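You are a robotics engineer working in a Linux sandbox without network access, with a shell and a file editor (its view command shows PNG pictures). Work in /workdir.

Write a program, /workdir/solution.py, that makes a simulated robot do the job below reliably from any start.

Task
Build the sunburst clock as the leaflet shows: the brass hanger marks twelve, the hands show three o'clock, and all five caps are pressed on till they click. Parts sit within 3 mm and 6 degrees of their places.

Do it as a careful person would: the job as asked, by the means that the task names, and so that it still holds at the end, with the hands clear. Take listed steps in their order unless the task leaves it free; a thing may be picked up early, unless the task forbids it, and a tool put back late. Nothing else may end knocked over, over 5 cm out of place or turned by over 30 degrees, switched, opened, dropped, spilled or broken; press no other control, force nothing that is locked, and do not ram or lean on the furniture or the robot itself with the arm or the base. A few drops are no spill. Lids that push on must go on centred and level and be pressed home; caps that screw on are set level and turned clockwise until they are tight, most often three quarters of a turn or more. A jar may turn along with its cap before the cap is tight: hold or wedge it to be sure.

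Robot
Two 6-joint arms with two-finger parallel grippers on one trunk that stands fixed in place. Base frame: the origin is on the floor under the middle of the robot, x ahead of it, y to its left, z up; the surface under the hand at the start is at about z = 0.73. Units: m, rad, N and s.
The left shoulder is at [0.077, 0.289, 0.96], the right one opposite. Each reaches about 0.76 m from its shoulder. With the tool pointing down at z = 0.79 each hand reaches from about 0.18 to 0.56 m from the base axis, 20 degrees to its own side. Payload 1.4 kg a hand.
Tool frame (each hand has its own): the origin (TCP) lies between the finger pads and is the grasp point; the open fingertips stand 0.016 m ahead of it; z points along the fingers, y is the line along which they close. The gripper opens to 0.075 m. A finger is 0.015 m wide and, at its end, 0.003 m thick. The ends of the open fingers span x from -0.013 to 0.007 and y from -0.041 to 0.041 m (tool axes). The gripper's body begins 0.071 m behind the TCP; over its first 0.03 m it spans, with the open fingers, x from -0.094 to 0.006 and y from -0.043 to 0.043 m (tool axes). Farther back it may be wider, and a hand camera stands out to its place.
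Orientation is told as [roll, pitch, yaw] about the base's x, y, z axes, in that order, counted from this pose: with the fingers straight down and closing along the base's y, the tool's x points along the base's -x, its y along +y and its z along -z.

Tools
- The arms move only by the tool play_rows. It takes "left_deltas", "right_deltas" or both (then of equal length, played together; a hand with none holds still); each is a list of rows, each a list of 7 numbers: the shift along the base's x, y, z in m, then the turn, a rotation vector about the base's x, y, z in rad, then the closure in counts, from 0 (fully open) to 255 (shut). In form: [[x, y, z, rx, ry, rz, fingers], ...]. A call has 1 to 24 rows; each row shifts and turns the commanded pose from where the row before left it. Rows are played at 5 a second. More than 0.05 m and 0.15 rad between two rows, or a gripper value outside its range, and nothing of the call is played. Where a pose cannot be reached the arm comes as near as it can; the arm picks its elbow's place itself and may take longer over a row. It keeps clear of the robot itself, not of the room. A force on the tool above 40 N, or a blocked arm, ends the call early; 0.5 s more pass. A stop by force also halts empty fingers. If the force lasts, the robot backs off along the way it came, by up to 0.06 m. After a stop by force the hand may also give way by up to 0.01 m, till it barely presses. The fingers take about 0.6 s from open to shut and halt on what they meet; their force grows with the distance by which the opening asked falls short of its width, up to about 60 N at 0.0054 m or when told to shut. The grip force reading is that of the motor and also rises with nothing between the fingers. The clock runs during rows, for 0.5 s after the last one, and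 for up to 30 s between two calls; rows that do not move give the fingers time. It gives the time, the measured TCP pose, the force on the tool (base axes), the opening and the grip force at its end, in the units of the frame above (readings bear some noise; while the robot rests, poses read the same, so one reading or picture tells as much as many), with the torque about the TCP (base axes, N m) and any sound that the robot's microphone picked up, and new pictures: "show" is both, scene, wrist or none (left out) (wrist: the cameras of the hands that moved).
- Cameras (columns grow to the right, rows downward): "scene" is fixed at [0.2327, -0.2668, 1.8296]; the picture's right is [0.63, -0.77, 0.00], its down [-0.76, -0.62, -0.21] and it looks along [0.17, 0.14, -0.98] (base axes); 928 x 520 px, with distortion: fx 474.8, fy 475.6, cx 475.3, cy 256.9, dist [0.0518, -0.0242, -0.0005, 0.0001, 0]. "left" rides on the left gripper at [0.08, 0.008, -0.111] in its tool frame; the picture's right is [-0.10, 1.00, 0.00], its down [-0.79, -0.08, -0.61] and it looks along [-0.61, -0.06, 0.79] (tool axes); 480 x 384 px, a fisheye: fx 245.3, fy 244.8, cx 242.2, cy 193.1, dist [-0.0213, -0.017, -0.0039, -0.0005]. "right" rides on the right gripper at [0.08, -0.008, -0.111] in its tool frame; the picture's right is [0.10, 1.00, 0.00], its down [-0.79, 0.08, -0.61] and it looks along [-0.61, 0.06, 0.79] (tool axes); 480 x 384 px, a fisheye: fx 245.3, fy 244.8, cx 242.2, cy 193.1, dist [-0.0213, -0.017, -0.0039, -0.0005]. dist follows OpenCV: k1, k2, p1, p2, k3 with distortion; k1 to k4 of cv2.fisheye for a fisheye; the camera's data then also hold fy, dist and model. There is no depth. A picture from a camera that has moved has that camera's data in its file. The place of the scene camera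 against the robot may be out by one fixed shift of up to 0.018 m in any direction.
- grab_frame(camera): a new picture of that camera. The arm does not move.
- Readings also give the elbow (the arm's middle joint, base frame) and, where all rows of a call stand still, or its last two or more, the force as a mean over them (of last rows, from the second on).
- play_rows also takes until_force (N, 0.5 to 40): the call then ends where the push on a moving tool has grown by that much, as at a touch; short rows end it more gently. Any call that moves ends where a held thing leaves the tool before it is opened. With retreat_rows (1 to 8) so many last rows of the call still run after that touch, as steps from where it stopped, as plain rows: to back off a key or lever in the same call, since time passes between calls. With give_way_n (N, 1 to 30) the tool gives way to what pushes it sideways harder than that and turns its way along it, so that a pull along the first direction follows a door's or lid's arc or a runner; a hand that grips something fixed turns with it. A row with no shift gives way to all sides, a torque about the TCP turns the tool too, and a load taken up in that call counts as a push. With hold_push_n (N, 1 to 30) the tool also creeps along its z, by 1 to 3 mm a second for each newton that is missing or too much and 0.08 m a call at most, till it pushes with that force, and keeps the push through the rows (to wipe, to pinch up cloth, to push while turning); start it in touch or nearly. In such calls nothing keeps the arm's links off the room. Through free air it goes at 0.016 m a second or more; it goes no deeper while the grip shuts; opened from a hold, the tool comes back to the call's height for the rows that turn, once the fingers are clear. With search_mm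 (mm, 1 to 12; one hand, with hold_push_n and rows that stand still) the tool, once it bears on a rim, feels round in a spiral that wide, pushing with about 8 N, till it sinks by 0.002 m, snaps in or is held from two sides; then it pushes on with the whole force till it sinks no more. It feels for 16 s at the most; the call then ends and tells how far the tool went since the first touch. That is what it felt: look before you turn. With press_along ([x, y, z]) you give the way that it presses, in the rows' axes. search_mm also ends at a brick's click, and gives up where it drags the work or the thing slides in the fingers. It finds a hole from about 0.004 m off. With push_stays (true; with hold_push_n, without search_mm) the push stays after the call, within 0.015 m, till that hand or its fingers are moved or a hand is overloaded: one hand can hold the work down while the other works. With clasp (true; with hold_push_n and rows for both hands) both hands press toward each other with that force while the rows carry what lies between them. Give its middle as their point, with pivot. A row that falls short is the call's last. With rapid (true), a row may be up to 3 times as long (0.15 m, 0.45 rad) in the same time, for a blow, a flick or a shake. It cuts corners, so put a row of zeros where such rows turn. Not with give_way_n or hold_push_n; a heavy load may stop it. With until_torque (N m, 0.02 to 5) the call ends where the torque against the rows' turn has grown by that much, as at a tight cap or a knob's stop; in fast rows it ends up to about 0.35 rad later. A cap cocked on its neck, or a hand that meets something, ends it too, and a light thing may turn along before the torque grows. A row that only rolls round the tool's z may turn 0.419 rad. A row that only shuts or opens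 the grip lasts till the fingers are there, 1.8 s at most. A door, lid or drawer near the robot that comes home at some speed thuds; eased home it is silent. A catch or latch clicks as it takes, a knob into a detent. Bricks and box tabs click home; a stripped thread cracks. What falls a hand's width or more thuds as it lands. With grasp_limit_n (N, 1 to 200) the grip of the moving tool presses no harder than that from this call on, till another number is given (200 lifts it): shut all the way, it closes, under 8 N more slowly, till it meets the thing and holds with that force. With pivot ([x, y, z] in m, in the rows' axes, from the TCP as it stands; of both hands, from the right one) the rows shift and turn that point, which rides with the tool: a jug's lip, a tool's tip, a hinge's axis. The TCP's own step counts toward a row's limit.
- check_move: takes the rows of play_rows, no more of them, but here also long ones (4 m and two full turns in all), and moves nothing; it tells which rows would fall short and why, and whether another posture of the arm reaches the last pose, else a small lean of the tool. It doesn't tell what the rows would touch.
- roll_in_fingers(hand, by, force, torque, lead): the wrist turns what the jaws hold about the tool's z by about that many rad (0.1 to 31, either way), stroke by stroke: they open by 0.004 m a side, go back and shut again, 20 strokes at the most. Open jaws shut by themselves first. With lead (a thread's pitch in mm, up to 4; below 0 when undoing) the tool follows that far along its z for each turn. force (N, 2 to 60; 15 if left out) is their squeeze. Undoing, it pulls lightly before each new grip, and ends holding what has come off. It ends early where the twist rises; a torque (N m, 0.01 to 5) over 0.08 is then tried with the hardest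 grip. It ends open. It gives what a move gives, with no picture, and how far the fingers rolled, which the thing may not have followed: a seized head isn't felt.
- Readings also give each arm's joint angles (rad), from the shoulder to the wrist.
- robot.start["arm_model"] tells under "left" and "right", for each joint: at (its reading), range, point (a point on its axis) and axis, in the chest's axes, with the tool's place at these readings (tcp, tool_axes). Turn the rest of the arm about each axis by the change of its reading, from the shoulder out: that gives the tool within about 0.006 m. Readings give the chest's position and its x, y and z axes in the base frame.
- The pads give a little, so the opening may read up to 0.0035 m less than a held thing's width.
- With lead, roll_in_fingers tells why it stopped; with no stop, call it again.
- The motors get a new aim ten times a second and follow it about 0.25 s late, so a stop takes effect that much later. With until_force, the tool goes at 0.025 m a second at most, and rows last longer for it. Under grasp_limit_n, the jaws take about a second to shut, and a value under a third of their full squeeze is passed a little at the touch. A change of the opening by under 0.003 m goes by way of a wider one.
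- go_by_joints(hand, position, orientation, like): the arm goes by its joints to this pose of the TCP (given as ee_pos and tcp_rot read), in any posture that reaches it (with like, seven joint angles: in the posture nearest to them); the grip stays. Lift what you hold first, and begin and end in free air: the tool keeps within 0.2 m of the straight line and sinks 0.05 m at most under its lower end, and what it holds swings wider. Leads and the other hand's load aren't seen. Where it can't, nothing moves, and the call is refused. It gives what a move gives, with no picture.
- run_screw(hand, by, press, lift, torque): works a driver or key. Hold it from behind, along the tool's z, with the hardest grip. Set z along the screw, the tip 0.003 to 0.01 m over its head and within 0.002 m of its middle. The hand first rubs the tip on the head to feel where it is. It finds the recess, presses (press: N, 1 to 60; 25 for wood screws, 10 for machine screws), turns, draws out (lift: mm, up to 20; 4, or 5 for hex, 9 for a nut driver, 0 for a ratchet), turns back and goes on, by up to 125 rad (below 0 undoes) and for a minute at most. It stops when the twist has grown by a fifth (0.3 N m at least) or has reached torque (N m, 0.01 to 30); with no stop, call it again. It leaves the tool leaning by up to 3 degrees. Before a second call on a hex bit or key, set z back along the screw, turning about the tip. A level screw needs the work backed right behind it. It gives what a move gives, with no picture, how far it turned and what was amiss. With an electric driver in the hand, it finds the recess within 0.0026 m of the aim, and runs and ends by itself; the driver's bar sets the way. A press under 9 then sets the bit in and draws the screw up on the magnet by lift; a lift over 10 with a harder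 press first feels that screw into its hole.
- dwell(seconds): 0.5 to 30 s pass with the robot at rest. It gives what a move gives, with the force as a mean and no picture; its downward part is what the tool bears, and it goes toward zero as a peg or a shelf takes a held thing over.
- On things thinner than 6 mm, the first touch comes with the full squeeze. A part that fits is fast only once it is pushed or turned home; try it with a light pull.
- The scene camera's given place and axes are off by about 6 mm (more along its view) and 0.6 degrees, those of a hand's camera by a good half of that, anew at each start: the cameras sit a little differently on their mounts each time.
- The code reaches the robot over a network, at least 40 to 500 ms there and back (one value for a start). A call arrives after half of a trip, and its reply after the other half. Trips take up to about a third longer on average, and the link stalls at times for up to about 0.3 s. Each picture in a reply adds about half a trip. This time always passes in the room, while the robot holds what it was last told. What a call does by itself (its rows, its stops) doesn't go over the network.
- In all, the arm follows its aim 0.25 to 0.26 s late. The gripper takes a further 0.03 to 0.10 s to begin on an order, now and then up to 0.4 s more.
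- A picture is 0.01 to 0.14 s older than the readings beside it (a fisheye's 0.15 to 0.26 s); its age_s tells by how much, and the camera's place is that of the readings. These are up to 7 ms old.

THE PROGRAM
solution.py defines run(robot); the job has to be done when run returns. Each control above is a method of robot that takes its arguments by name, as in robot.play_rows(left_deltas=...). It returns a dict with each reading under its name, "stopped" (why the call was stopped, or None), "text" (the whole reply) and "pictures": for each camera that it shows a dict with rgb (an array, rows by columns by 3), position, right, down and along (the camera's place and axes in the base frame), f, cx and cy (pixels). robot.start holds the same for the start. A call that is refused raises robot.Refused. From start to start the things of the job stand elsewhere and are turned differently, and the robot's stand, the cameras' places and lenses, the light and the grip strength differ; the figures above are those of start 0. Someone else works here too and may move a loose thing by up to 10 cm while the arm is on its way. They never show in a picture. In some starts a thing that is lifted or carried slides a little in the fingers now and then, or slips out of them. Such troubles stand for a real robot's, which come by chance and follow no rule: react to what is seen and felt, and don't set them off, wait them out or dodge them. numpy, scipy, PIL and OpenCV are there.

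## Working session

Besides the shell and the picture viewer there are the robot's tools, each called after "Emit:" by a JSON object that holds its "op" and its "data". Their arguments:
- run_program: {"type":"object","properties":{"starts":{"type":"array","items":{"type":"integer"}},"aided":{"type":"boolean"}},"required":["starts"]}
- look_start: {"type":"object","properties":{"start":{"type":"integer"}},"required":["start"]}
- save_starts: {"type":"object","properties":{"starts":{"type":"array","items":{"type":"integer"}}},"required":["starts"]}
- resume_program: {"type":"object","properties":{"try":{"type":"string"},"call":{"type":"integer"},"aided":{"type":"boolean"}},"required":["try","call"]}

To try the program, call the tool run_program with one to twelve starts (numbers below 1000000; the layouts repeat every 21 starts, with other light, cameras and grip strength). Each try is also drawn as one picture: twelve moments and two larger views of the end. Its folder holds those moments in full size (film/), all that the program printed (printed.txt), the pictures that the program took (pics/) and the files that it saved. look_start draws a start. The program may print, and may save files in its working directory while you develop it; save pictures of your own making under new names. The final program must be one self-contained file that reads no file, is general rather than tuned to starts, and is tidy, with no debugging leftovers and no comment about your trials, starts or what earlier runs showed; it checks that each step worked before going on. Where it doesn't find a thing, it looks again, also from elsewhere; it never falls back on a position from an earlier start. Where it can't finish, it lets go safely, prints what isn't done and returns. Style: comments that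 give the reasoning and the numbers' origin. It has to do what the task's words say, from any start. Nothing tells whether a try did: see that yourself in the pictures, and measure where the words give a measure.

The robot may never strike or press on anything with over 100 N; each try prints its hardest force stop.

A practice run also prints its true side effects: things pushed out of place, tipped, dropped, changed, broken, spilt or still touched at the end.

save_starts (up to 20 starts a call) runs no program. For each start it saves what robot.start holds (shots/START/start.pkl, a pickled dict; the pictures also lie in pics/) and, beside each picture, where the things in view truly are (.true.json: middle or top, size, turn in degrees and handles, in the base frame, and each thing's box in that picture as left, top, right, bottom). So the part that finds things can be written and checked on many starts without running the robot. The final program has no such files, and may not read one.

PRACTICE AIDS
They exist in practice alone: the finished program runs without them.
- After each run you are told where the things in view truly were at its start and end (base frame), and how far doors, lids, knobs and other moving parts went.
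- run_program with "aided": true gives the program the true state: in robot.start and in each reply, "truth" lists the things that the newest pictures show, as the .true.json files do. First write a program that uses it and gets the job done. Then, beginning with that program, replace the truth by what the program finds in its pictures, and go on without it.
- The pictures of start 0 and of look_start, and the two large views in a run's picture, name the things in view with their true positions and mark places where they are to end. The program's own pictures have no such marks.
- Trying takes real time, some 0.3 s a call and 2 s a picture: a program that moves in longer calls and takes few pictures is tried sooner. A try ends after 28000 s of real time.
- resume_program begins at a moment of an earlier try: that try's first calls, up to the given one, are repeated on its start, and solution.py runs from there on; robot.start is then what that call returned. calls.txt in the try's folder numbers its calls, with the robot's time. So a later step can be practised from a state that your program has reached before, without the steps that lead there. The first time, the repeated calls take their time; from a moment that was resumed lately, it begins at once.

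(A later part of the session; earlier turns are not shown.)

```bash
cd /workdir; sed -n '/PICK maple wedge \[ 473/,/PICK maple wedge \[ 277/p' runs/017_start45/log.txt | cut -c1-130; grep -E "PICK|FIT|LAY|seat|TROUBLE|gripped|DRAG" runs/017_start45/log.txt | cut -c1-128 | tail -26; tail -12 runs/017_start45/log.txt | cut -c1-150; ls runs/017_start45/s | sed -n '14,24p' | tr '\n' ' '
```

```text
118|222 PICK maple wedge [ 473.2 -534.8  746.4] right cost 0.25 direct fine lean 0.0 turn 0.0 w 43.0 57.0
121|228     look 0.6 194 [ 0.4  0.7 -0.8  0.1 -0.1 -0.2]
121|228    seen maple wedge 0.88 [ 0.5 -0.3 -0.9  0.3 -0.1 -0.5]
121|228       miss [ 2.5 -3.  -2.7]
122|230       miss [ 0.8 -0.5 -0.8]
123|232       miss [-2.4  3.  -1.9]
124|234       miss [ 2.8 -1.6  3.3]
125|235       miss [-1.7  1.  -1.5]
126|237       miss [-1.1  1.  -1.9]
128|241 TROUBLE the right arm stopped: stopped in row 1 (right hand): the held thing left the tool; the commanded pose is now the 
132|245     look 0.62 234 [ 0.6  0.5 -0.9  0.1 -0.1 -0.1]
132|245 PICK maple wedge [ 277.7 -361.9  736.5] right cost 0.25 direct fine lean 0.0 turn 0.0 w 43.0 57.0
828|1328 PICK maple wedge [ 473.7 -535.2  745.6] right cost 4.86  fine lean 15.0 turn 0.0 w 40.0 54.0
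829|1330 TROUBLE the right arm stopped: out of reach
833|1334     look 0.71 143 [-1.5 -2.3 -1.1 -0.1  0.3  0.1]
833|1334 PICK maple wedge [ 473.7 -535.2  745.6] right cost 4.86  fine lean 15.0 turn 0.0 w 40.0 54.0
836|1341     look 0.53 209 [ 1.1  0.   0.6 -0.1 -0.2  0. ]
836|1341    seen maple wedge 0.02 [ 1.4 -3.3 -0.2  0.   0.2  2.9]
836|1341    match maple wedge [ 415.4 -536. ] 0.94
836|1341    match maple wedge [ 381.4 -606. ] 0.47
836|1341    match maple wedge [ 420.4 -681.8] 0.43
836|1341    match maple wedge [ 410.9 -534.3] 0.41
836|1341    match maple wedge [ 443.4 -530. ] 0.38
836|1341    found maple wedge [ 426.5 -535.6  745.9] 0.89 0
836|1341    found maple wedge [ 407.9 -681.9  736.1] 0.44 0.03
836|1341    found maple wedge [ 389.1 -606.5  740.4] 0.32 0.0
836|1341    found maple wedge [ 447.4 -531.1  744.9] 0.24 0.62
836|1341    found maple wedge [ 401.1 -527.9  746. ] 0.22 0.62
836|1341 PICK maple wedge [ 426.5 -535.6  745.9] right cost 4.11  fine lean 0.0 turn 0.0 w 43.0 57.0
839|1346     look 0.52 291 [-0.   0.3 -0.2 -0.1 -0.1 -0.1]
839|1346    seen maple wedge 0.85 [-0.7 -0.1  0.1 -0.  -0.1  0.1]
839|1346       miss [ 0.1 -3.1 -3. ]
840|1348       miss [ 0.6 -0.5  0.2]
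841|1350       miss [-0.5  0.6  0.2]
843|1354    gripped 41.6 [-0.3  0.4  0.2]
845|1355     look 0.57 304 [ 0.6  0.5 -0.7 -0.1 -0.2 -0. ]
845|1355     load 0.9 0.9 88 [ 0.6  0.1  0.  -0.1  0.3 -0.1]
845|1355 LAY maple wedge [ 440. -480.  739.] cost 0.85 onward 0.31 spare 70.67
846|1359 TROUBLE the right arm stopped: stopped in row 12 (right hand): the held thing left the tool; the commanded pose is now th
851|1366     look 0.67 124 [ 0.6  1.5 -0.5  0.1 -0.1  0.2]
851|1366    match maple wedge [ 417.7 -514.9] 0.83
851|1366    match maple wedge [ 480.1 -623.7] 0.74
851|1366    match maple wedge [ 593.6 -617.8] 0.6
851|1366    match maple wedge [ 479.9 -618.3] 0.48
851|1366    match maple wedge [ 416.2 -517.6] 0.4
851|1366    found maple wedge [ 424.1 -504.5  746.3] 0.91 0
851|1366    found maple wedge [ 492.8 -629.7  737.1] 0.5 0.0
851|1366    found maple wedge [ 467.8 -608.   742.3] 0.27 0.06
851|1366    found maple wedge [ 606.8 -618.4  736.1] 0.26 0.0
851|1366    found maple wedge [ 414.9 -532.9  744.7] 0.14 0.54
851|1366 PICK maple wedge [ 424.1 -504.5  746.3] right cost 0.31 direct fine lean 0.0 turn 0.0 w 43.0 57.0
855|1378     look 0.83 47 [-1.5 -0.  -0.4  0.   0.3  0. ]
855|1378    seen maple wedge 0.76 [-0.2  0.5 -0.1 -0.   0.5 -0. ]
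855|1378       miss [ 3.6 -3.3 -3.3]
856|1380       miss [ 2.9 -1.8  1.1]
857|1382       miss [-1.8  1.8 -0.8]
858|1383       miss [ 0.8 -0.3  0.2]
860|1387    gripped 41.1 [ 0.6  0.  -0.3]
862|1389     look 0.83 51 [-1.3 -0.3 -0.5 -0.   0.3  0.1]
862|1389     load 0.65 0.65 76 [-0.6  0.2 -0.  -0.2 -0.4  0.2]
862|1389 FIT maple wedge at 1 0.42
864|1395     look 0.63 314 [-0.2 -0.   0.1 -0.1 -0.3  0. ]
864|1395     load 0.69 0.69 76 [-0.6  0.1 -0.  -0.1 -0.2  0.3]
864|1395       miss [3.9 2.4 0.6]
865|1397       miss [-2.7  0.  -0.7]
866|1400       miss [7.4 0.6 4.2]
867|1402       miss [0.3 0.3 0.5]
868|1404       miss [-0.9 -0.2 -0.6]
868|1404    slot 9.87 [-0.9 -0.2 -0.6]
870|1406     look 0.63 315 [-0.5 -1.4 -0.6 -0.3 -0.1 -0.2]
870|1406     load 0.65 0.65 76 [-0.8  0.6 -0.  -1.3 -1.1  0.1]
870|1406       miss [0.8 1.8 0.1]
871|1409       miss [ 0.  -0.4 -0.4]
872|1409     look 0.62 317 [ 0.  -1.4 -0.  -0.3 -0.3 -0.1]
872|1409     load 0.67 0.67 76 [-0.8  0.4 -0.  -0.7 -1.1  0.1]
872|1409    hover [ 0.3  0.4  2.9 -0.6 -0.2 -0.1]
873|1411    try [0. 0.] sunk -0.65 tips 2.99 [ 0.7  0.4  6.9 -0.3 -0.6  0.5] [13.2, 1.1, 1.9]
874|1411     look 0.64 316 [-0.8 -1.3  0.2 -0.3 -0.2 -0. ]
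874|1411     load 0.66 0.66 76 [-1.6  0.8 -0.  -1.6 -2.6  0. ]
874|1411    stands [ 0.5  0.4  6.3  0.5 -2.   0.6]
875|1413       miss [ 3.2 -5.6  4.1]
876|1416       miss [ 0.  -0.   1.1]
877|1417       miss [ 0.8  0.2 -1.8]
878|1419       miss [ 3.1  0.2 -0.3]
878|1419    slot 9.54 [ 3.1  0.2 -0.3]
880|1421     look 0.6 315 [ 0.1 -0.5 -0.9 -0.2 -0.2 -0.1]
880|1421     load 0.67 0.67 76 [-1.9  0.5 -0.1 -1.2 -4.4  0.1]
880|1421       miss [-0.1  0.2 -0.3]
881|1421     look 0.62 317 [-0.   0.1 -0.8 -0.2 -0.2 -0. ]
881|1421     load 0.67 0.67 76 [-1.9  0.6 -0.1 -1.2 -4.3  0. ]
881|1421    hover [ 0.   0.4  2.5 -0.1 -1.8  0. ]
882|1424    try [0. 0.] sunk 0.56 tips 3.17 [ 0.1  1.9  5.7  0.5 -0.3  0.2] [5.2, 0.7, 1.1]
883|1424     look 0.62 317 [-0.9 -1.2 -0.3 -0.1 -0.2 -0.2]
883|1424     load 0.69 0.69 76 [-1.8  0.8 -0.1 -1.9 -3.8 -0. ]
883|1424    stands [-0.1  0.5  6.3  1.2  0.2  0.1]
884|1427       miss [ 1.2 -0.5  0.2]
885|1428       miss [-0.5 -1.  -1.6]
886|1431       miss [-0.7  0.1 -1.2]
887|1432       miss [-0.7 -0.2  0.4]
888|1434       miss [ 0.9 -0.1  1. ]
889|1434     look 0.62 315 [-0.1 -1.2 -0.6 -0.1 -0.3 -0.1]
889|1434     load 0.66 0.66 76 [-1.6  0.8 -0.1 -2.2 -3.2  0.1]
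889|1434    hover [-0.2  0.1  0.5  0.3  0.3 -0.1]
890|1436    try [0. 0.] sunk 0.19 tips 3.38 [-1.3 -0.5  6.1  0.5  0.1  0.1] [-10.1, -1.3, 0.1]
891|1436     look 0.63 320 [ 0.6 -0.9  0.1 -0.1 -0.4 -0.1]
891|1436     load 0.66 0.66 76 [-2.   0.5 -0.2 -1.8 -4.2  0.4]
891|1436    stands [-0.4 -0.2  6.3  0.2 -0.9 -0.2]
892|1439       miss [ 0.2 -0.8 -2.7]
893|1441       miss [-0.3 -0.1  0.1]
894|1441     look 0.63 314 [-1.4 -1.3 -0.8 -0.3 -0.1 -0.2]
894|1441     load 0.64 0.64 76 [-1.7  0.7 -0.2 -1.9 -3.5  0.1]
894|1441       miss [1.8 0.2 0.9]
895|1443       miss [ 0.1 -0.1 -3. ]
896|1445       miss [-1.4 -0.6 -1.6]
897|1447       miss [ 0.7  0.1 -1.2]
898|1448       miss [-0.2  0.1 -3.2]
899|1448     look 0.62 312 [-0.2 -1.1 -0.5 -0.2 -0.3 -0.1]
899|1448     load 0.67 0.67 76 [-2.4  0.6 -0.2 -1.8 -5.5  0.2]
899|1448       miss [-1.7  0.1 -3.2]
900|1451       miss [-0.2 -0.9  0.3]
901|1454       miss [-1.   0.2  1.2]
902|1456       miss [-0.8 -0.2 -6.3]
903|1458       miss [1.  0.1 0.6]
904|1458     look 0.61 316 [-1.3 -1.3 -0.7 -0.2 -0.2 -0. ]
904|1458     load 0.62 0.62 75 [-2.2  0.3 -0.3 -0.5 -3.7  0.3]
904|1458    hover [-0.9 -1.7  1.1 -1.4  1.8 -0.2]
905|1460    try [1. 0.] sunk -0.44 tips 4.54 [-0.8 -2.   6.7 -0.3  0.3 -0.1] [-1.4, 0.7, 1.1]
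906|1460     look 0.62 318 [-0.7 -1.  -0.2 -0.2 -0.1 -0.1]
906|1460     load 0.56 0.71 72 [ -3.4   0.6  -1.7  -1.4 -11.    0.5]
906|1460    stands [ 0.8 -1.1  7.7  0.5 -6.9 -0.4]
907|1462       miss [ 3.8 -4.8  1.2]
908|1465       miss [-49.   -7.8 -20.2]
909|1466 TROUBLE the right arm stopped: stopped in row 2 (right hand): the force on the tool passed its limit at 40 N (the reading
758|1208 PICK maple wedge [390.7  50.8 744.6] right cost 1.45 direct fine lean 22.0 turn 0.0 w 37.0 51.0
769|1229    gripped 0.0 [ -8.8  -9.4 -10.9]
769|1229 TROUBLE the fingers missed the maple wedge
772|1232 PICK maple wedge [389.   50.7 745.3] right cost 2.46 direct fine lean 0.0 turn 0.0 w 43.0 57.0
783|1253    gripped 0.0 [ -7.8 -10.4  -8.3]
783|1253 TROUBLE the fingers missed the maple wedge
786|1256 PICK maple wedge [389.1  49.8 744.3] right cost 2.73 direct fine lean 28.0 turn 0.0 w 37.0 51.0
797|1277    gripped 0.0 [-7.7 -7.8 -8.4]
797|1277 TROUBLE the fingers missed the maple wedge
800|1280 PICK maple wedge [389.2  51.4 745.3] right cost 3.68 direct fine lean 15.0 turn 0.0 w 40.0 54.0
811|1300    gripped 0.0 [-8.1 -9.2 -8.4]
811|1300 TROUBLE the fingers missed the maple wedge
814|1304 PICK maple wedge [392.   52.4 745.3] right cost 4.2 direct fine lean 7.0 turn 0.0 w 43.0 57.0
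825|1325    gripped 0.0 [ -9.1 -12.8 -13.2]
825|1325 TROUBLE the fingers missed the maple wedge
828|1328 PICK maple wedge [ 473.7 -535.2  745.6] right cost 4.86  fine lean 15.0 turn 0.0 w 40.0 54.0
829|1330 TROUBLE the right arm stopped: out of reach
833|1334 PICK maple wedge [ 473.7 -535.2  745.6] right cost 4.86  fine lean 15.0 turn 0.0 w 40.0 54.0
836|1341 PICK maple wedge [ 426.5 -535.6  745.9] right cost 4.11  fine lean 0.0 turn 0.0 w 43.0 57.0
843|1354    gripped 41.6 [-0.3  0.4  0.2]
845|1355 LAY maple wedge [ 440. -480.  739.] cost 0.85 onward 0.31 spare 70.67
846|1359 TROUBLE the right arm stopped: stopped in row 12 (right hand): the held thing left the tool; the commanded pose is now 
851|1366 PICK maple wedge [ 424.1 -504.5  746.3] right cost 0.31 direct fine lean 0.0 turn 0.0 w 43.0 57.0
860|1387    gripped 41.1 [ 0.6  0.  -0.3]
862|1389 FIT maple wedge at 1 0.42
909|1466 TROUBLE the right arm stopped: stopped in row 2 (right hand): the force on the tool passed its limit at 40 N (the readi
902|1456       miss [-0.8 -0.2 -6.3]
903|1458       miss [1.  0.1 0.6]
904|1458     look 0.61 316 [-1.3 -1.3 -0.7 -0.2 -0.2 -0. ]
904|1458     load 0.62 0.62 75 [-2.2  0.3 -0.3 -0.5 -3.7  0.3]
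904|1458    hover [-0.9 -1.7  1.1 -1.4  1.8 -0.2]
905|1460    try [1. 0.] sunk -0.44 tips 4.54 [-0.8 -2.   6.7 -0.3  0.3 -0.1] [-1.4, 0.7, 1.1]
906|1460     look 0.62 318 [-0.7 -1.  -0.2 -0.2 -0.1 -0.1]
906|1460     load 0.56 0.71 72 [ -3.4   0.6  -1.7  -1.4 -11.    0.5]
906|1460    stands [ 0.8 -1.1  7.7  0.5 -6.9 -0.4]
907|1462       miss [ 3.8 -4.8  1.2]
908|1465       miss [-49.   -7.8 -20.2]
909|1466 TROUBLE the right arm stopped: stopped in row 2 (right hand): the force on the tool passed its limit at 40 N (the readings are from after the
0112_load.jpg 0118_seat.jpg 0121_seen.jpg 0135_seen.jpg 0141_load.jpg 0143_load.jpg 0150_seen.jpg 0159_load.jpg 0161_load.jpg 0166_load.jpg 0167_load.jpg 
```

```bash
cd /workdir; ls; ls src exp; wc -l src/*.py; cat exp/build.sh
```

```text
exp
pics
runs
shots
solution.py
src
start0
view
exp:
T.pkl
a1.py
a2.py
a3.py
a4.py
ba.pkl
ba.py
ba1.py
build.sh
c1.pkl
c1.py
c2.py
cal1.py
cal2.py
cal3.py
d1.py
d2.py
d3.py
d4.py
d5.py
d6.py
d7.py
d8.py
dbg.py
dv.py
e1.py
e2.py
e3.py
e4.py
f1.py
f2.py
j1.py
j2.py
j3.py
j4.py
j5.py
j6.py
j7.py
j8.py
k4.py
k5.py
k6.py
k7.py
k8.py
kin1.py
kin2.py
kin3.py
l2.py
l3.py
l4.py
lead.py
lib0.py
m1.py
m2.py
m3.py
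m4.py
m5.py
m6.py
m7.py
m8.py
mock.py
mont.py
p1.py
p2.py
p3.py
rec.py
rp.py
sel.py
sh.py
st1.py
t1.py
t2.py
tr.py
tx.py
vis0.py
worlds.pkl
x0.py
x1.py
x2.py
x3.py
x4.py
x5.py
x6.py
x7.py

src:
10_geometry.py
20_kinematics.py
30_shapes.py
35_models.py
40_vision.py
45_calibration.py
50_world.py
60_arm.py
70_grasps.py
80_job.py
   86 src/10_geometry.py
   54 src/20_kinematics.py
   93 src/30_shapes.py
  114 src/35_models.py
  126 src/40_vision.py
  149 src/45_calibration.py
  299 src/50_world.py
  168 src/60_arm.py
  135 src/70_grasps.py
  538 src/80_job.py
 1762 total
#!/bin/bash
# build.sh [extra files]: concatenates src and the extras into solution.py
cd /workdir; cat src/[0-9]*.py "$@" > solution.py; python3 -c "import ast;ast.parse(open('solution.py').read())"
```

```bash
cd /workdir; cat src/60_arm.py src/70_grasps.py
```

```text
# ---------------------------------------------------------------- moving an arm

FULL_WIDTH = 75 * MM
TIP = shift(MM, 0, FINGER_TIP)  # the middle of the fingertips in the tool's frame


class Trouble(Exception):
    """A step didn't work; the job goes on from a fresh look."""


class Arm:
    """One arm. Poses are true ones, as far as the calibration knows them; `q` are joint angles as read."""

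    # A joint only starts once its command leads it by this much, so every move is commanded that much further.
    STICTION = np.array([0.25, 0.8, 0.5, 0.35, 0.3, 0.4]) * DEG
    # Half the play between each motor, where the angle is read, and its link.
    BACKLASH = np.array([0.165, 0.03, 0.02, 0.04, 0.06, 0.03]) * DEG
    STIFFNESS = np.array([75, 75, 70, 12, 9, 9])  # N m / rad, from pressing on the board

    def __init__(self, robot, side):
        self.robot, self.side = robot, side
        self.chain = Chain(robot.start, side)
        self.q, self.heard = None, ""
        self.take(robot.start)
        picture = robot.start["pictures"][side]
        camera = shift(*picture["position"])
        camera[:3, :3] = Rotation.from_matrix(np.c_[picture["right"], picture["down"], picture["along"]]).as_matrix()
        self.calibration = Calibration(self.chain, inverse(self.reading) @ camera)
        self.command, self.strain, self.closure, self.white = None, np.zeros(6), 0, 1
        self.forget_place()

    def forget_place(self):
        self.correction = np.eye(4)  # what the last picture adds to the calibration near this place
        self.leads = np.outer((-1, 1), self.STICTION)  # backwards and forwards; they change with the posture

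    def take(self, reply):
        roll, pitch, yaw = reply[self.side + "_tcp_rot"]
        self.reading = shift(*reply[self.side + "_ee_pos"]) @ rz(yaw) @ ry(pitch) @ rx(roll) @ DOWN
        motors = self.chain.joints(self.reading)
        self.q = motors if self.q is None else np.clip(self.q, motors - self.BACKLASH, motors + self.BACKLASH)
        self.width = reply[self.side + "_width"]
        self.reply = reply
        self.heard += reply["text"]

    @property
    def pose(self):
        return self.correction @ self.calibration.tool(self.q)

    def joints(self, T):
        return self.calibration.joints(inverse(self.correction) @ T)

    def play(self, rows, **options):
        """Plays steps of the commanded pose with the present closure."""
        # A row may be 0.05 m and 0.15 rad long at most.
        pieces = (np.maximum(norm(rows[:, :3]) / 0.049, norm(rows[:, 3:]) / 0.149) + 1).astype(int)
        rows = np.repeat(np.c_[rows / pieces[:, None], np.full(len(rows), self.closure)], pieces, 0)
        for first in range(0, len(rows), 24):
            self.take(self.robot.play_rows(**{self.side + "_deltas": rows[first:first + 24].tolist()}, **options))
            if self.reply["stopped"] or "out of reach" in self.reply["text"]:
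                self.command, self.strain = None, np.zeros(6)
                raise Trouble(f"the {self.side} arm stopped: {self.reply['stopped'] or 'out of reach'}")
            for row in rows[first:first + 24] if self.command is not None else ():
                self.command = nudge(self.command, row[:6])

    def regain_command(self):
        """After a stop the commanded pose is unknown; a move by joints to where the tool is sets it anew."""
        if self.command is None:
            here = self.reading
            turn = Rotation.from_matrix((here @ inverse(DOWN))[:3, :3]).as_euler("xyz")
            self.take(self.robot.go_by_joints(hand=self.side, position=here[:3, 3].tolist(), orientation=turn.tolist(),
                                              like=list(self.reply[self.side + "_joint angles"])))
            self.command = here

    def commands_along(self, path, speed):
        """Joint commands that carry the joints along a dense path, easing in and out, with the lead that stiction needs."""
        poses = self.chain.pose(path)
        steps = difference(poses[1:], poses[:-1])
        # A radian counts as 0.2 m, which makes the row's two limits come at about the same speed.
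        length = np.r_[0, np.cumsum(np.maximum(norm(steps[:, :3]), 0.2 * norm(steps[:, 3:])) + 1e-9)]
        count = int(np.ceil(5 * length[-1] / speed)) + (2 if length[-1] > 4 * MM else 0)
        pace = np.minimum(np.minimum(np.arange(count) + 1, count - np.arange(count)), 3)
        places = length[-1] * np.cumsum(pace) / pace.sum()
        now, before = (np.stack([np.interp(at, length, joint) for joint in path.T], -1) for at in (places, places - 0.02))
        return now + self.lead(np.clip((now - before) / (0.04 * DEG), -1, 1))

    def lead(self, way):
        """How far each joint's command has to be ahead of its link to go backwards (-1), stay (0) or go forwards (1)."""
        return self.leads.mean(0) + way * ((self.leads[1] - self.leads[0]) / 2 + self.BACKLASH)

    def send(self, commands):
        poses = np.concatenate([[self.reading if self.command is None else self.command], self.chain.pose(commands)])
        self.play(np.vstack([difference(poses[1:], poses[:-1]), np.zeros(6)]))

    def follow(self, *paths, speed=0.14):
        """Goes along joint paths, one after the other."""
        self.send(np.vstack([self.commands_along(path, speed) for path in paths]))

    def jacobian(self, q):
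        """The fingertips' shift and turn per radian, a row for each joint."""
        return difference(self.calibration.tool(q + 1e-6 * np.eye(6)) @ TIP, self.calibration.tool(q) @ TIP) * 1e6

    def line(self, start, end):
        """The joint path on which the fingertips go straight."""
        step = difference(end @ TIP, start @ TIP)
        return self.joints(np.array([nudge(start @ TIP, part * step) for part in np.linspace(0, 1, 16)]) @ inverse(TIP))

    def move(self, target, speed=0.06, force=(0, 0, 0)):
        """Goes straight to a pose. To push with a force there, each joint is commanded on by its torque over its stiffness."""
        path = self.line(self.pose, target)
        before, self.strain = self.strain, self.jacobian(path[-1])[:, :3] @ force / self.STIFFNESS
        self.follow(path + np.linspace(before, self.strain, len(path)), speed=speed)

    def miss(self, target):
        return difference(target @ TIP, self.pose @ TIP)[:3]

    def step(self, target, in_free_air=True):
        """A move of millimetres. Each joint that moves lands about 0.1 degrees off, so as few are moved as will do,
        with a degree of turn counted like a millimetre. In free air their leads are learnt from where they land."""
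        weights = np.repeat([1 / MM, 1 / DEG], 3)
        jacobian, error = self.jacobian(self.q) * weights, difference(target @ TIP, self.pose @ TIP) * weights
        chosen = np.array(list(product((0, 1), repeat=6)))[1:]
        turns = chosen * (np.linalg.pinv(jacobian.T * chosen[:, None]) @ error)
        turn = turns[np.argmin(norm(turns @ jacobian - error) ** 2 + chosen @ (0.1 * DEG * norm(jacobian)) ** 2)]
        way, aim, motors = np.sign(turn), self.q + turn, self.chain.joints(self.reading)
        first = motors + self.lead(way) - way * (self.BACKLASH + 0.15 * DEG)
        self.strain = np.zeros(6)
        self.send(np.linspace(first, np.where(way, aim + self.lead(way), first), 4))
        if in_free_air:
            stuck = abs(self.chain.joints(self.reading) - motors) < 0.05 * DEG
            short = np.where(stuck, way * np.maximum(abs(turn), 0.15 * DEG), 0.7 * (aim - self.q)).clip(-0.3 * DEG, 0.3 * DEG)
            self.leads += short * abs(way) * (0.7 + 0.3 * np.outer((-1, 1), way))
            self.leads = self.leads.clip(*(np.outer((-1, 1), self.STICTION) + limit * DEG for limit in (-0.8, 0.8)))

    def settle(self, target, across, up, tries=4):
        """Steps on till the fingertips are near enough across and in height."""
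        for left in range(tries, -1, -1):
            miss = self.miss(target)
            trace("      miss", miss * 1e3)  #DBG
            if norm(miss[:2]) < across and abs(miss[2]) < up:
                return True
            if left:
                self.step(target)
        return False

    def raised(self, T, z):
        """The pose T lifted to the height z, and drawn towards the shoulder as far as the arm's reach asks."""
        inward = np.arange(0, 0.15, 0.003)[:, None] * unit(self.chain.root[:2] - T[:2, 3])
        poses = shift(*inward.T, max(z - T[2, 3], 0)) @ T
        return poses[np.argmax(np.minimum(self.chain.margin(self.joints(poses)), 0.015))]

    def open(self, width):
        closure = round(255 * (1 - min(width / FULL_WIDTH, 1)))
        if closure != self.closure:
            self.closure = closure
            self.play(np.zeros((1, 6)))

    def grip(self, force):
        self.closure = 255
        self.play(np.zeros((2, 6)), grasp_limit_n=force)

    def photograph(self):
        view = View(self.robot.grab_frame(camera=self.side)["pictures"][self.side], self.q, self.width)
        view.mask_gripper(self.calibration.mount)
        self.calibration.predict(view)
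        view.white = self.white
        return view


# ---------------------------------------------------------------- grasps

def gripper_points():
    """Points on the gripper's outside: x, y, z, the share of the opening that adds to y, and the room asked for."""
    depths = np.array([16, 12, 8, 4.4, -3, -10, -16, -23, -31, -40, -47, -54]) * MM
    front, inner, outer = (np.interp(-depths, -FINGER[:, 0], FINGER[:, k]) for k in (1, 2, 3))
    room = np.interp(-depths, [-0.005, 0.03], [1.2 * MM, 6 * MM])
    finger = [np.c_[x, side * y, depths, np.full(12, side / 2), room] for side in (1, -1)
              for x, y in ((front, inner), (front, outer), (np.full(12, FINGER_BACK), outer), (front / 2 + 0.003, outer))]
    body = [(x, y, z, 0, 0.008) for x in np.linspace(-0.094, 0.006, 5) for y in (-0.043, 0, 0.043) for z in (-0.071, -0.11)]
    camera = [(0.083 + x, y, -0.116, 0, 0.028) for x, y in circle(0.018, 4)]
    return np.vstack(finger + [body, camera])


GRIPPER = gripper_points()


class Obstacles:
    """A map of heights, widened by 2 mm for the fingertips and by 8 mm for the rest of the gripper."""

    def __init__(self, heights):
        self.near, self.wider, self.far = (cv2.dilate(heights, disc(by * MM)) for by in (2, 4, 8))

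    def room(self, tools, width, tips=None):
        """Height to spare under the gripper at each pose of the tool."""
        local = GRIPPER[:, :3] + np.multiply.outer(width, GRIPPER[:, 3])[..., None] * (0, 1, 0)
        points = apply(tools, local)
        at = cells(points)
        below = np.where(GRIPPER[:, 2] > 0, (self.near if tips is None else tips)[at], self.far[at])
        return (points[..., 2] - below - GRIPPER[:, 4]).min(-1)


def pinch(lean, side=0.0):
    """The tool with the middle of its fingertips at the origin, closing along y and leaning towards x."""
    return rx(side) @ ry(-lean) @ DOWN @ shift(-MM, 0, -FINGER_TIP)


def tipped(in_hand):
    """A held part's orientation once the tool has gone from one end of its lean to the other, about 70 degrees."""
    leans_out = inverse(in_hand)[2, 0] < 0
    return pinch((-26 if leans_out else 45) * DEG) @ in_hand


Grasps = namedtuple("Grasps", "pose width fine cost")


def grasp_table(kind):
    """Ways to hold a part: the tool's pose in its frame, the width held, whether the part can be fitted so, a cost."""
    leans = np.array([-26, -15, -7, 0, 7, 15, 22, 28, 34, 40, 45])
    # Each way: where along the part, the fingertips' height, the turn against the part (degrees), fine, cost.
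    if kind in WEDGES:
        # Maple and walnut are taken by their top 4.3 mm only, so they are on the pin before a finger meets a neighbour.
        ways = [(-7, 5 if kind is PADAUK else WEDGE_THICK / MM - 4.3, 0, True, 0)]
        ways += [(x, z, turn, False, abs(x + 14) / 30 + z / 10 + (turn / 35) ** 2) for x in (-4, -14, -26) for z in (3.5, 7)
                 for turn in (0, 15, -15, 30, -30, 42, -42, 52, -52)]
    elif kind in HANDS:
        ways = [(0, 3, turn, True, abs(turn) / 40) for turn in (0, 15, -15, 30, -30)]
    elif kind is LYING_CAP:
        ways = [(0, 2.5, turn, turn == 0, abs(turn) / 20) for turn in (0, 20, -20, 70, -70, 90)]
    else:
        ways = [(0, 3.2, 0, True, 0)]
    pad = np.array([(x, 0, z) for z in np.arange(16, -11, -1.0) for x in (7, np.interp(z, FINGER[::-1, 0] / MM, FINGER[::-1, 1] / MM))]) * MM
    rows = []
    for (x, z, turn, fine, cost), flip, lean in product(ways, [0] if kind.is_round else [0, 180], leans):
        frame = shift(x * MM) @ rz((turn + flip) * DEG)
        touching = apply(pinch(lean * DEG), pad)
        lift = z * MM - touching[:, 2].min()
        touching = touching[touching[:, 2] + lift < kind.height, 0]
        # The pads, which may lean, are set with the middle of what touches at the chosen place.
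        along = (touching.min() + touching.max()) / 2 * (kind in WEDGES)
        solid = apply(inverse(frame), kind.tops[kind.tops[:, 2] > z * MM])
        across = solid[abs(solid[:, 0]) < np.ptp(touching) / 2, 1]
        width = np.ptp(across) + MM
        for side in (0,) if fine and kind in WEDGES else (0, -10, 10):
            pose = frame @ shift(-along, (across.min() + across.max()) / 2, lift + (width / 2 + 0.002) * abs(np.sin(side * DEG))) \
                @ pinch(lean * DEG, side * DEG)
            depth = kind.height - z * MM - width * abs(np.sin(side * DEG))
            if kind is kind.upright:
                suits, price = abs(lean) < 30, (lean / 30) ** 2
            else:
                suits, price = not -25 < lean < 35 and tipped(inverse(pose))[2, :3] @ kind.crown > kind.crown[2] + 0.5, 0
            if width < FULL_WIDTH - 8 * MM and depth > 2 * MM:
                rows.append((pose, width, fine and side == 0 and suits, cost + price + abs(side) / 7))
    return Grasps(*map(np.array, zip(*rows)))


def turned(kind, pose):
    """The poses at which a part looks the same."""
    return pose @ rz(np.arange(0, 360, 15) * DEG if kind.is_round else np.zeros(1))


def effort(arm, tools, rise):
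    """A cost for reaching poses of the tool and for rising from them: it grows towards the joints' limits."""
    margin = np.minimum(*(arm.chain.margin(arm.joints(shift(z=z) @ tools)) for z in (0, rise)))
    return np.where(margin > 0.02, 0.08 / (np.maximum(margin, 0) + 0.03), np.inf)


def pick_costs(arm, poses, grasps, obstacles):
    """For each way of holding a part and each of its equal poses: the cost of picking it so, and the opening to come with."""
    tools = poses @ grasps.pose[:, None]
    cost = effort(arm, tools, 15 * MM) + grasps.cost[:, None]
    ok = np.isfinite(cost)
    tools, width = tools[ok], np.broadcast_to(grasps.width[:, None], ok.shape)[ok]
    extra, opening = np.full(len(tools), np.inf), np.zeros(cost.shape)
    closes = obstacles.room(tools, width) > 0
    # A wide opening and room beside the fingers forgive more.
    for gap, tips, price in ((3.5 * MM, obstacles.near, 1.6), (3.5 * MM, obstacles.wider, 0.8), (7 * MM, obstacles.wider, 0)):
        wide = np.minimum(width + 2 * gap, FULL_WIDTH)
        fits = closes & (obstacles.room(tools, wide, tips) > 0)
        extra[fits] = price
        opening[ok] = np.where(fits, wide, opening[ok])
    cost[ok] += extra
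    return cost, opening


def place_costs(arm, poses, in_hand, width, obstacles, rise):
    """The cost of leaving a part at poses (second axis), for each way it is held (first axis)."""
    tools = poses @ inverse(in_hand)[:, None]
    cost = effort(arm, tools, rise)
    ok = np.isfinite(cost)
    width = np.broadcast_to(np.reshape(width, (-1, 1)), ok.shape)[ok]
    cost[ok] += np.where(np.minimum(obstacles.room(tools[ok], width), obstacles.room(tools[ok], width + 8 * MM)) > 0, 0, np.inf)
    return cost


def touch_poses(arm, point):
    """Poses at which the shut fingertips touch a level surface at a point, with a cost that grows with their lean."""
    lean, roll = np.array(list(product(range(0, 60, 5), range(-90, 91, 30)))).T * DEG
    outward = point[:2] - arm.chain.root[:2]
    tools = rz(np.arctan2(outward[1], outward[0])) @ ry(-lean) @ rz(roll) @ DOWN
    tips = apply(tools, GRIPPER[GRIPPER[:, 2] == GRIPPER[:, 2].max(), :3])
    lowest = np.exp(-(tips[..., 2:] - tips[..., 2:].min(1, keepdims=True)) / (0.3 * MM))
    return shift(*(point - (tips * lowest).sum(1) / lowest.sum(1)).T) @ tools, (lean / 0.7) ** 2
```

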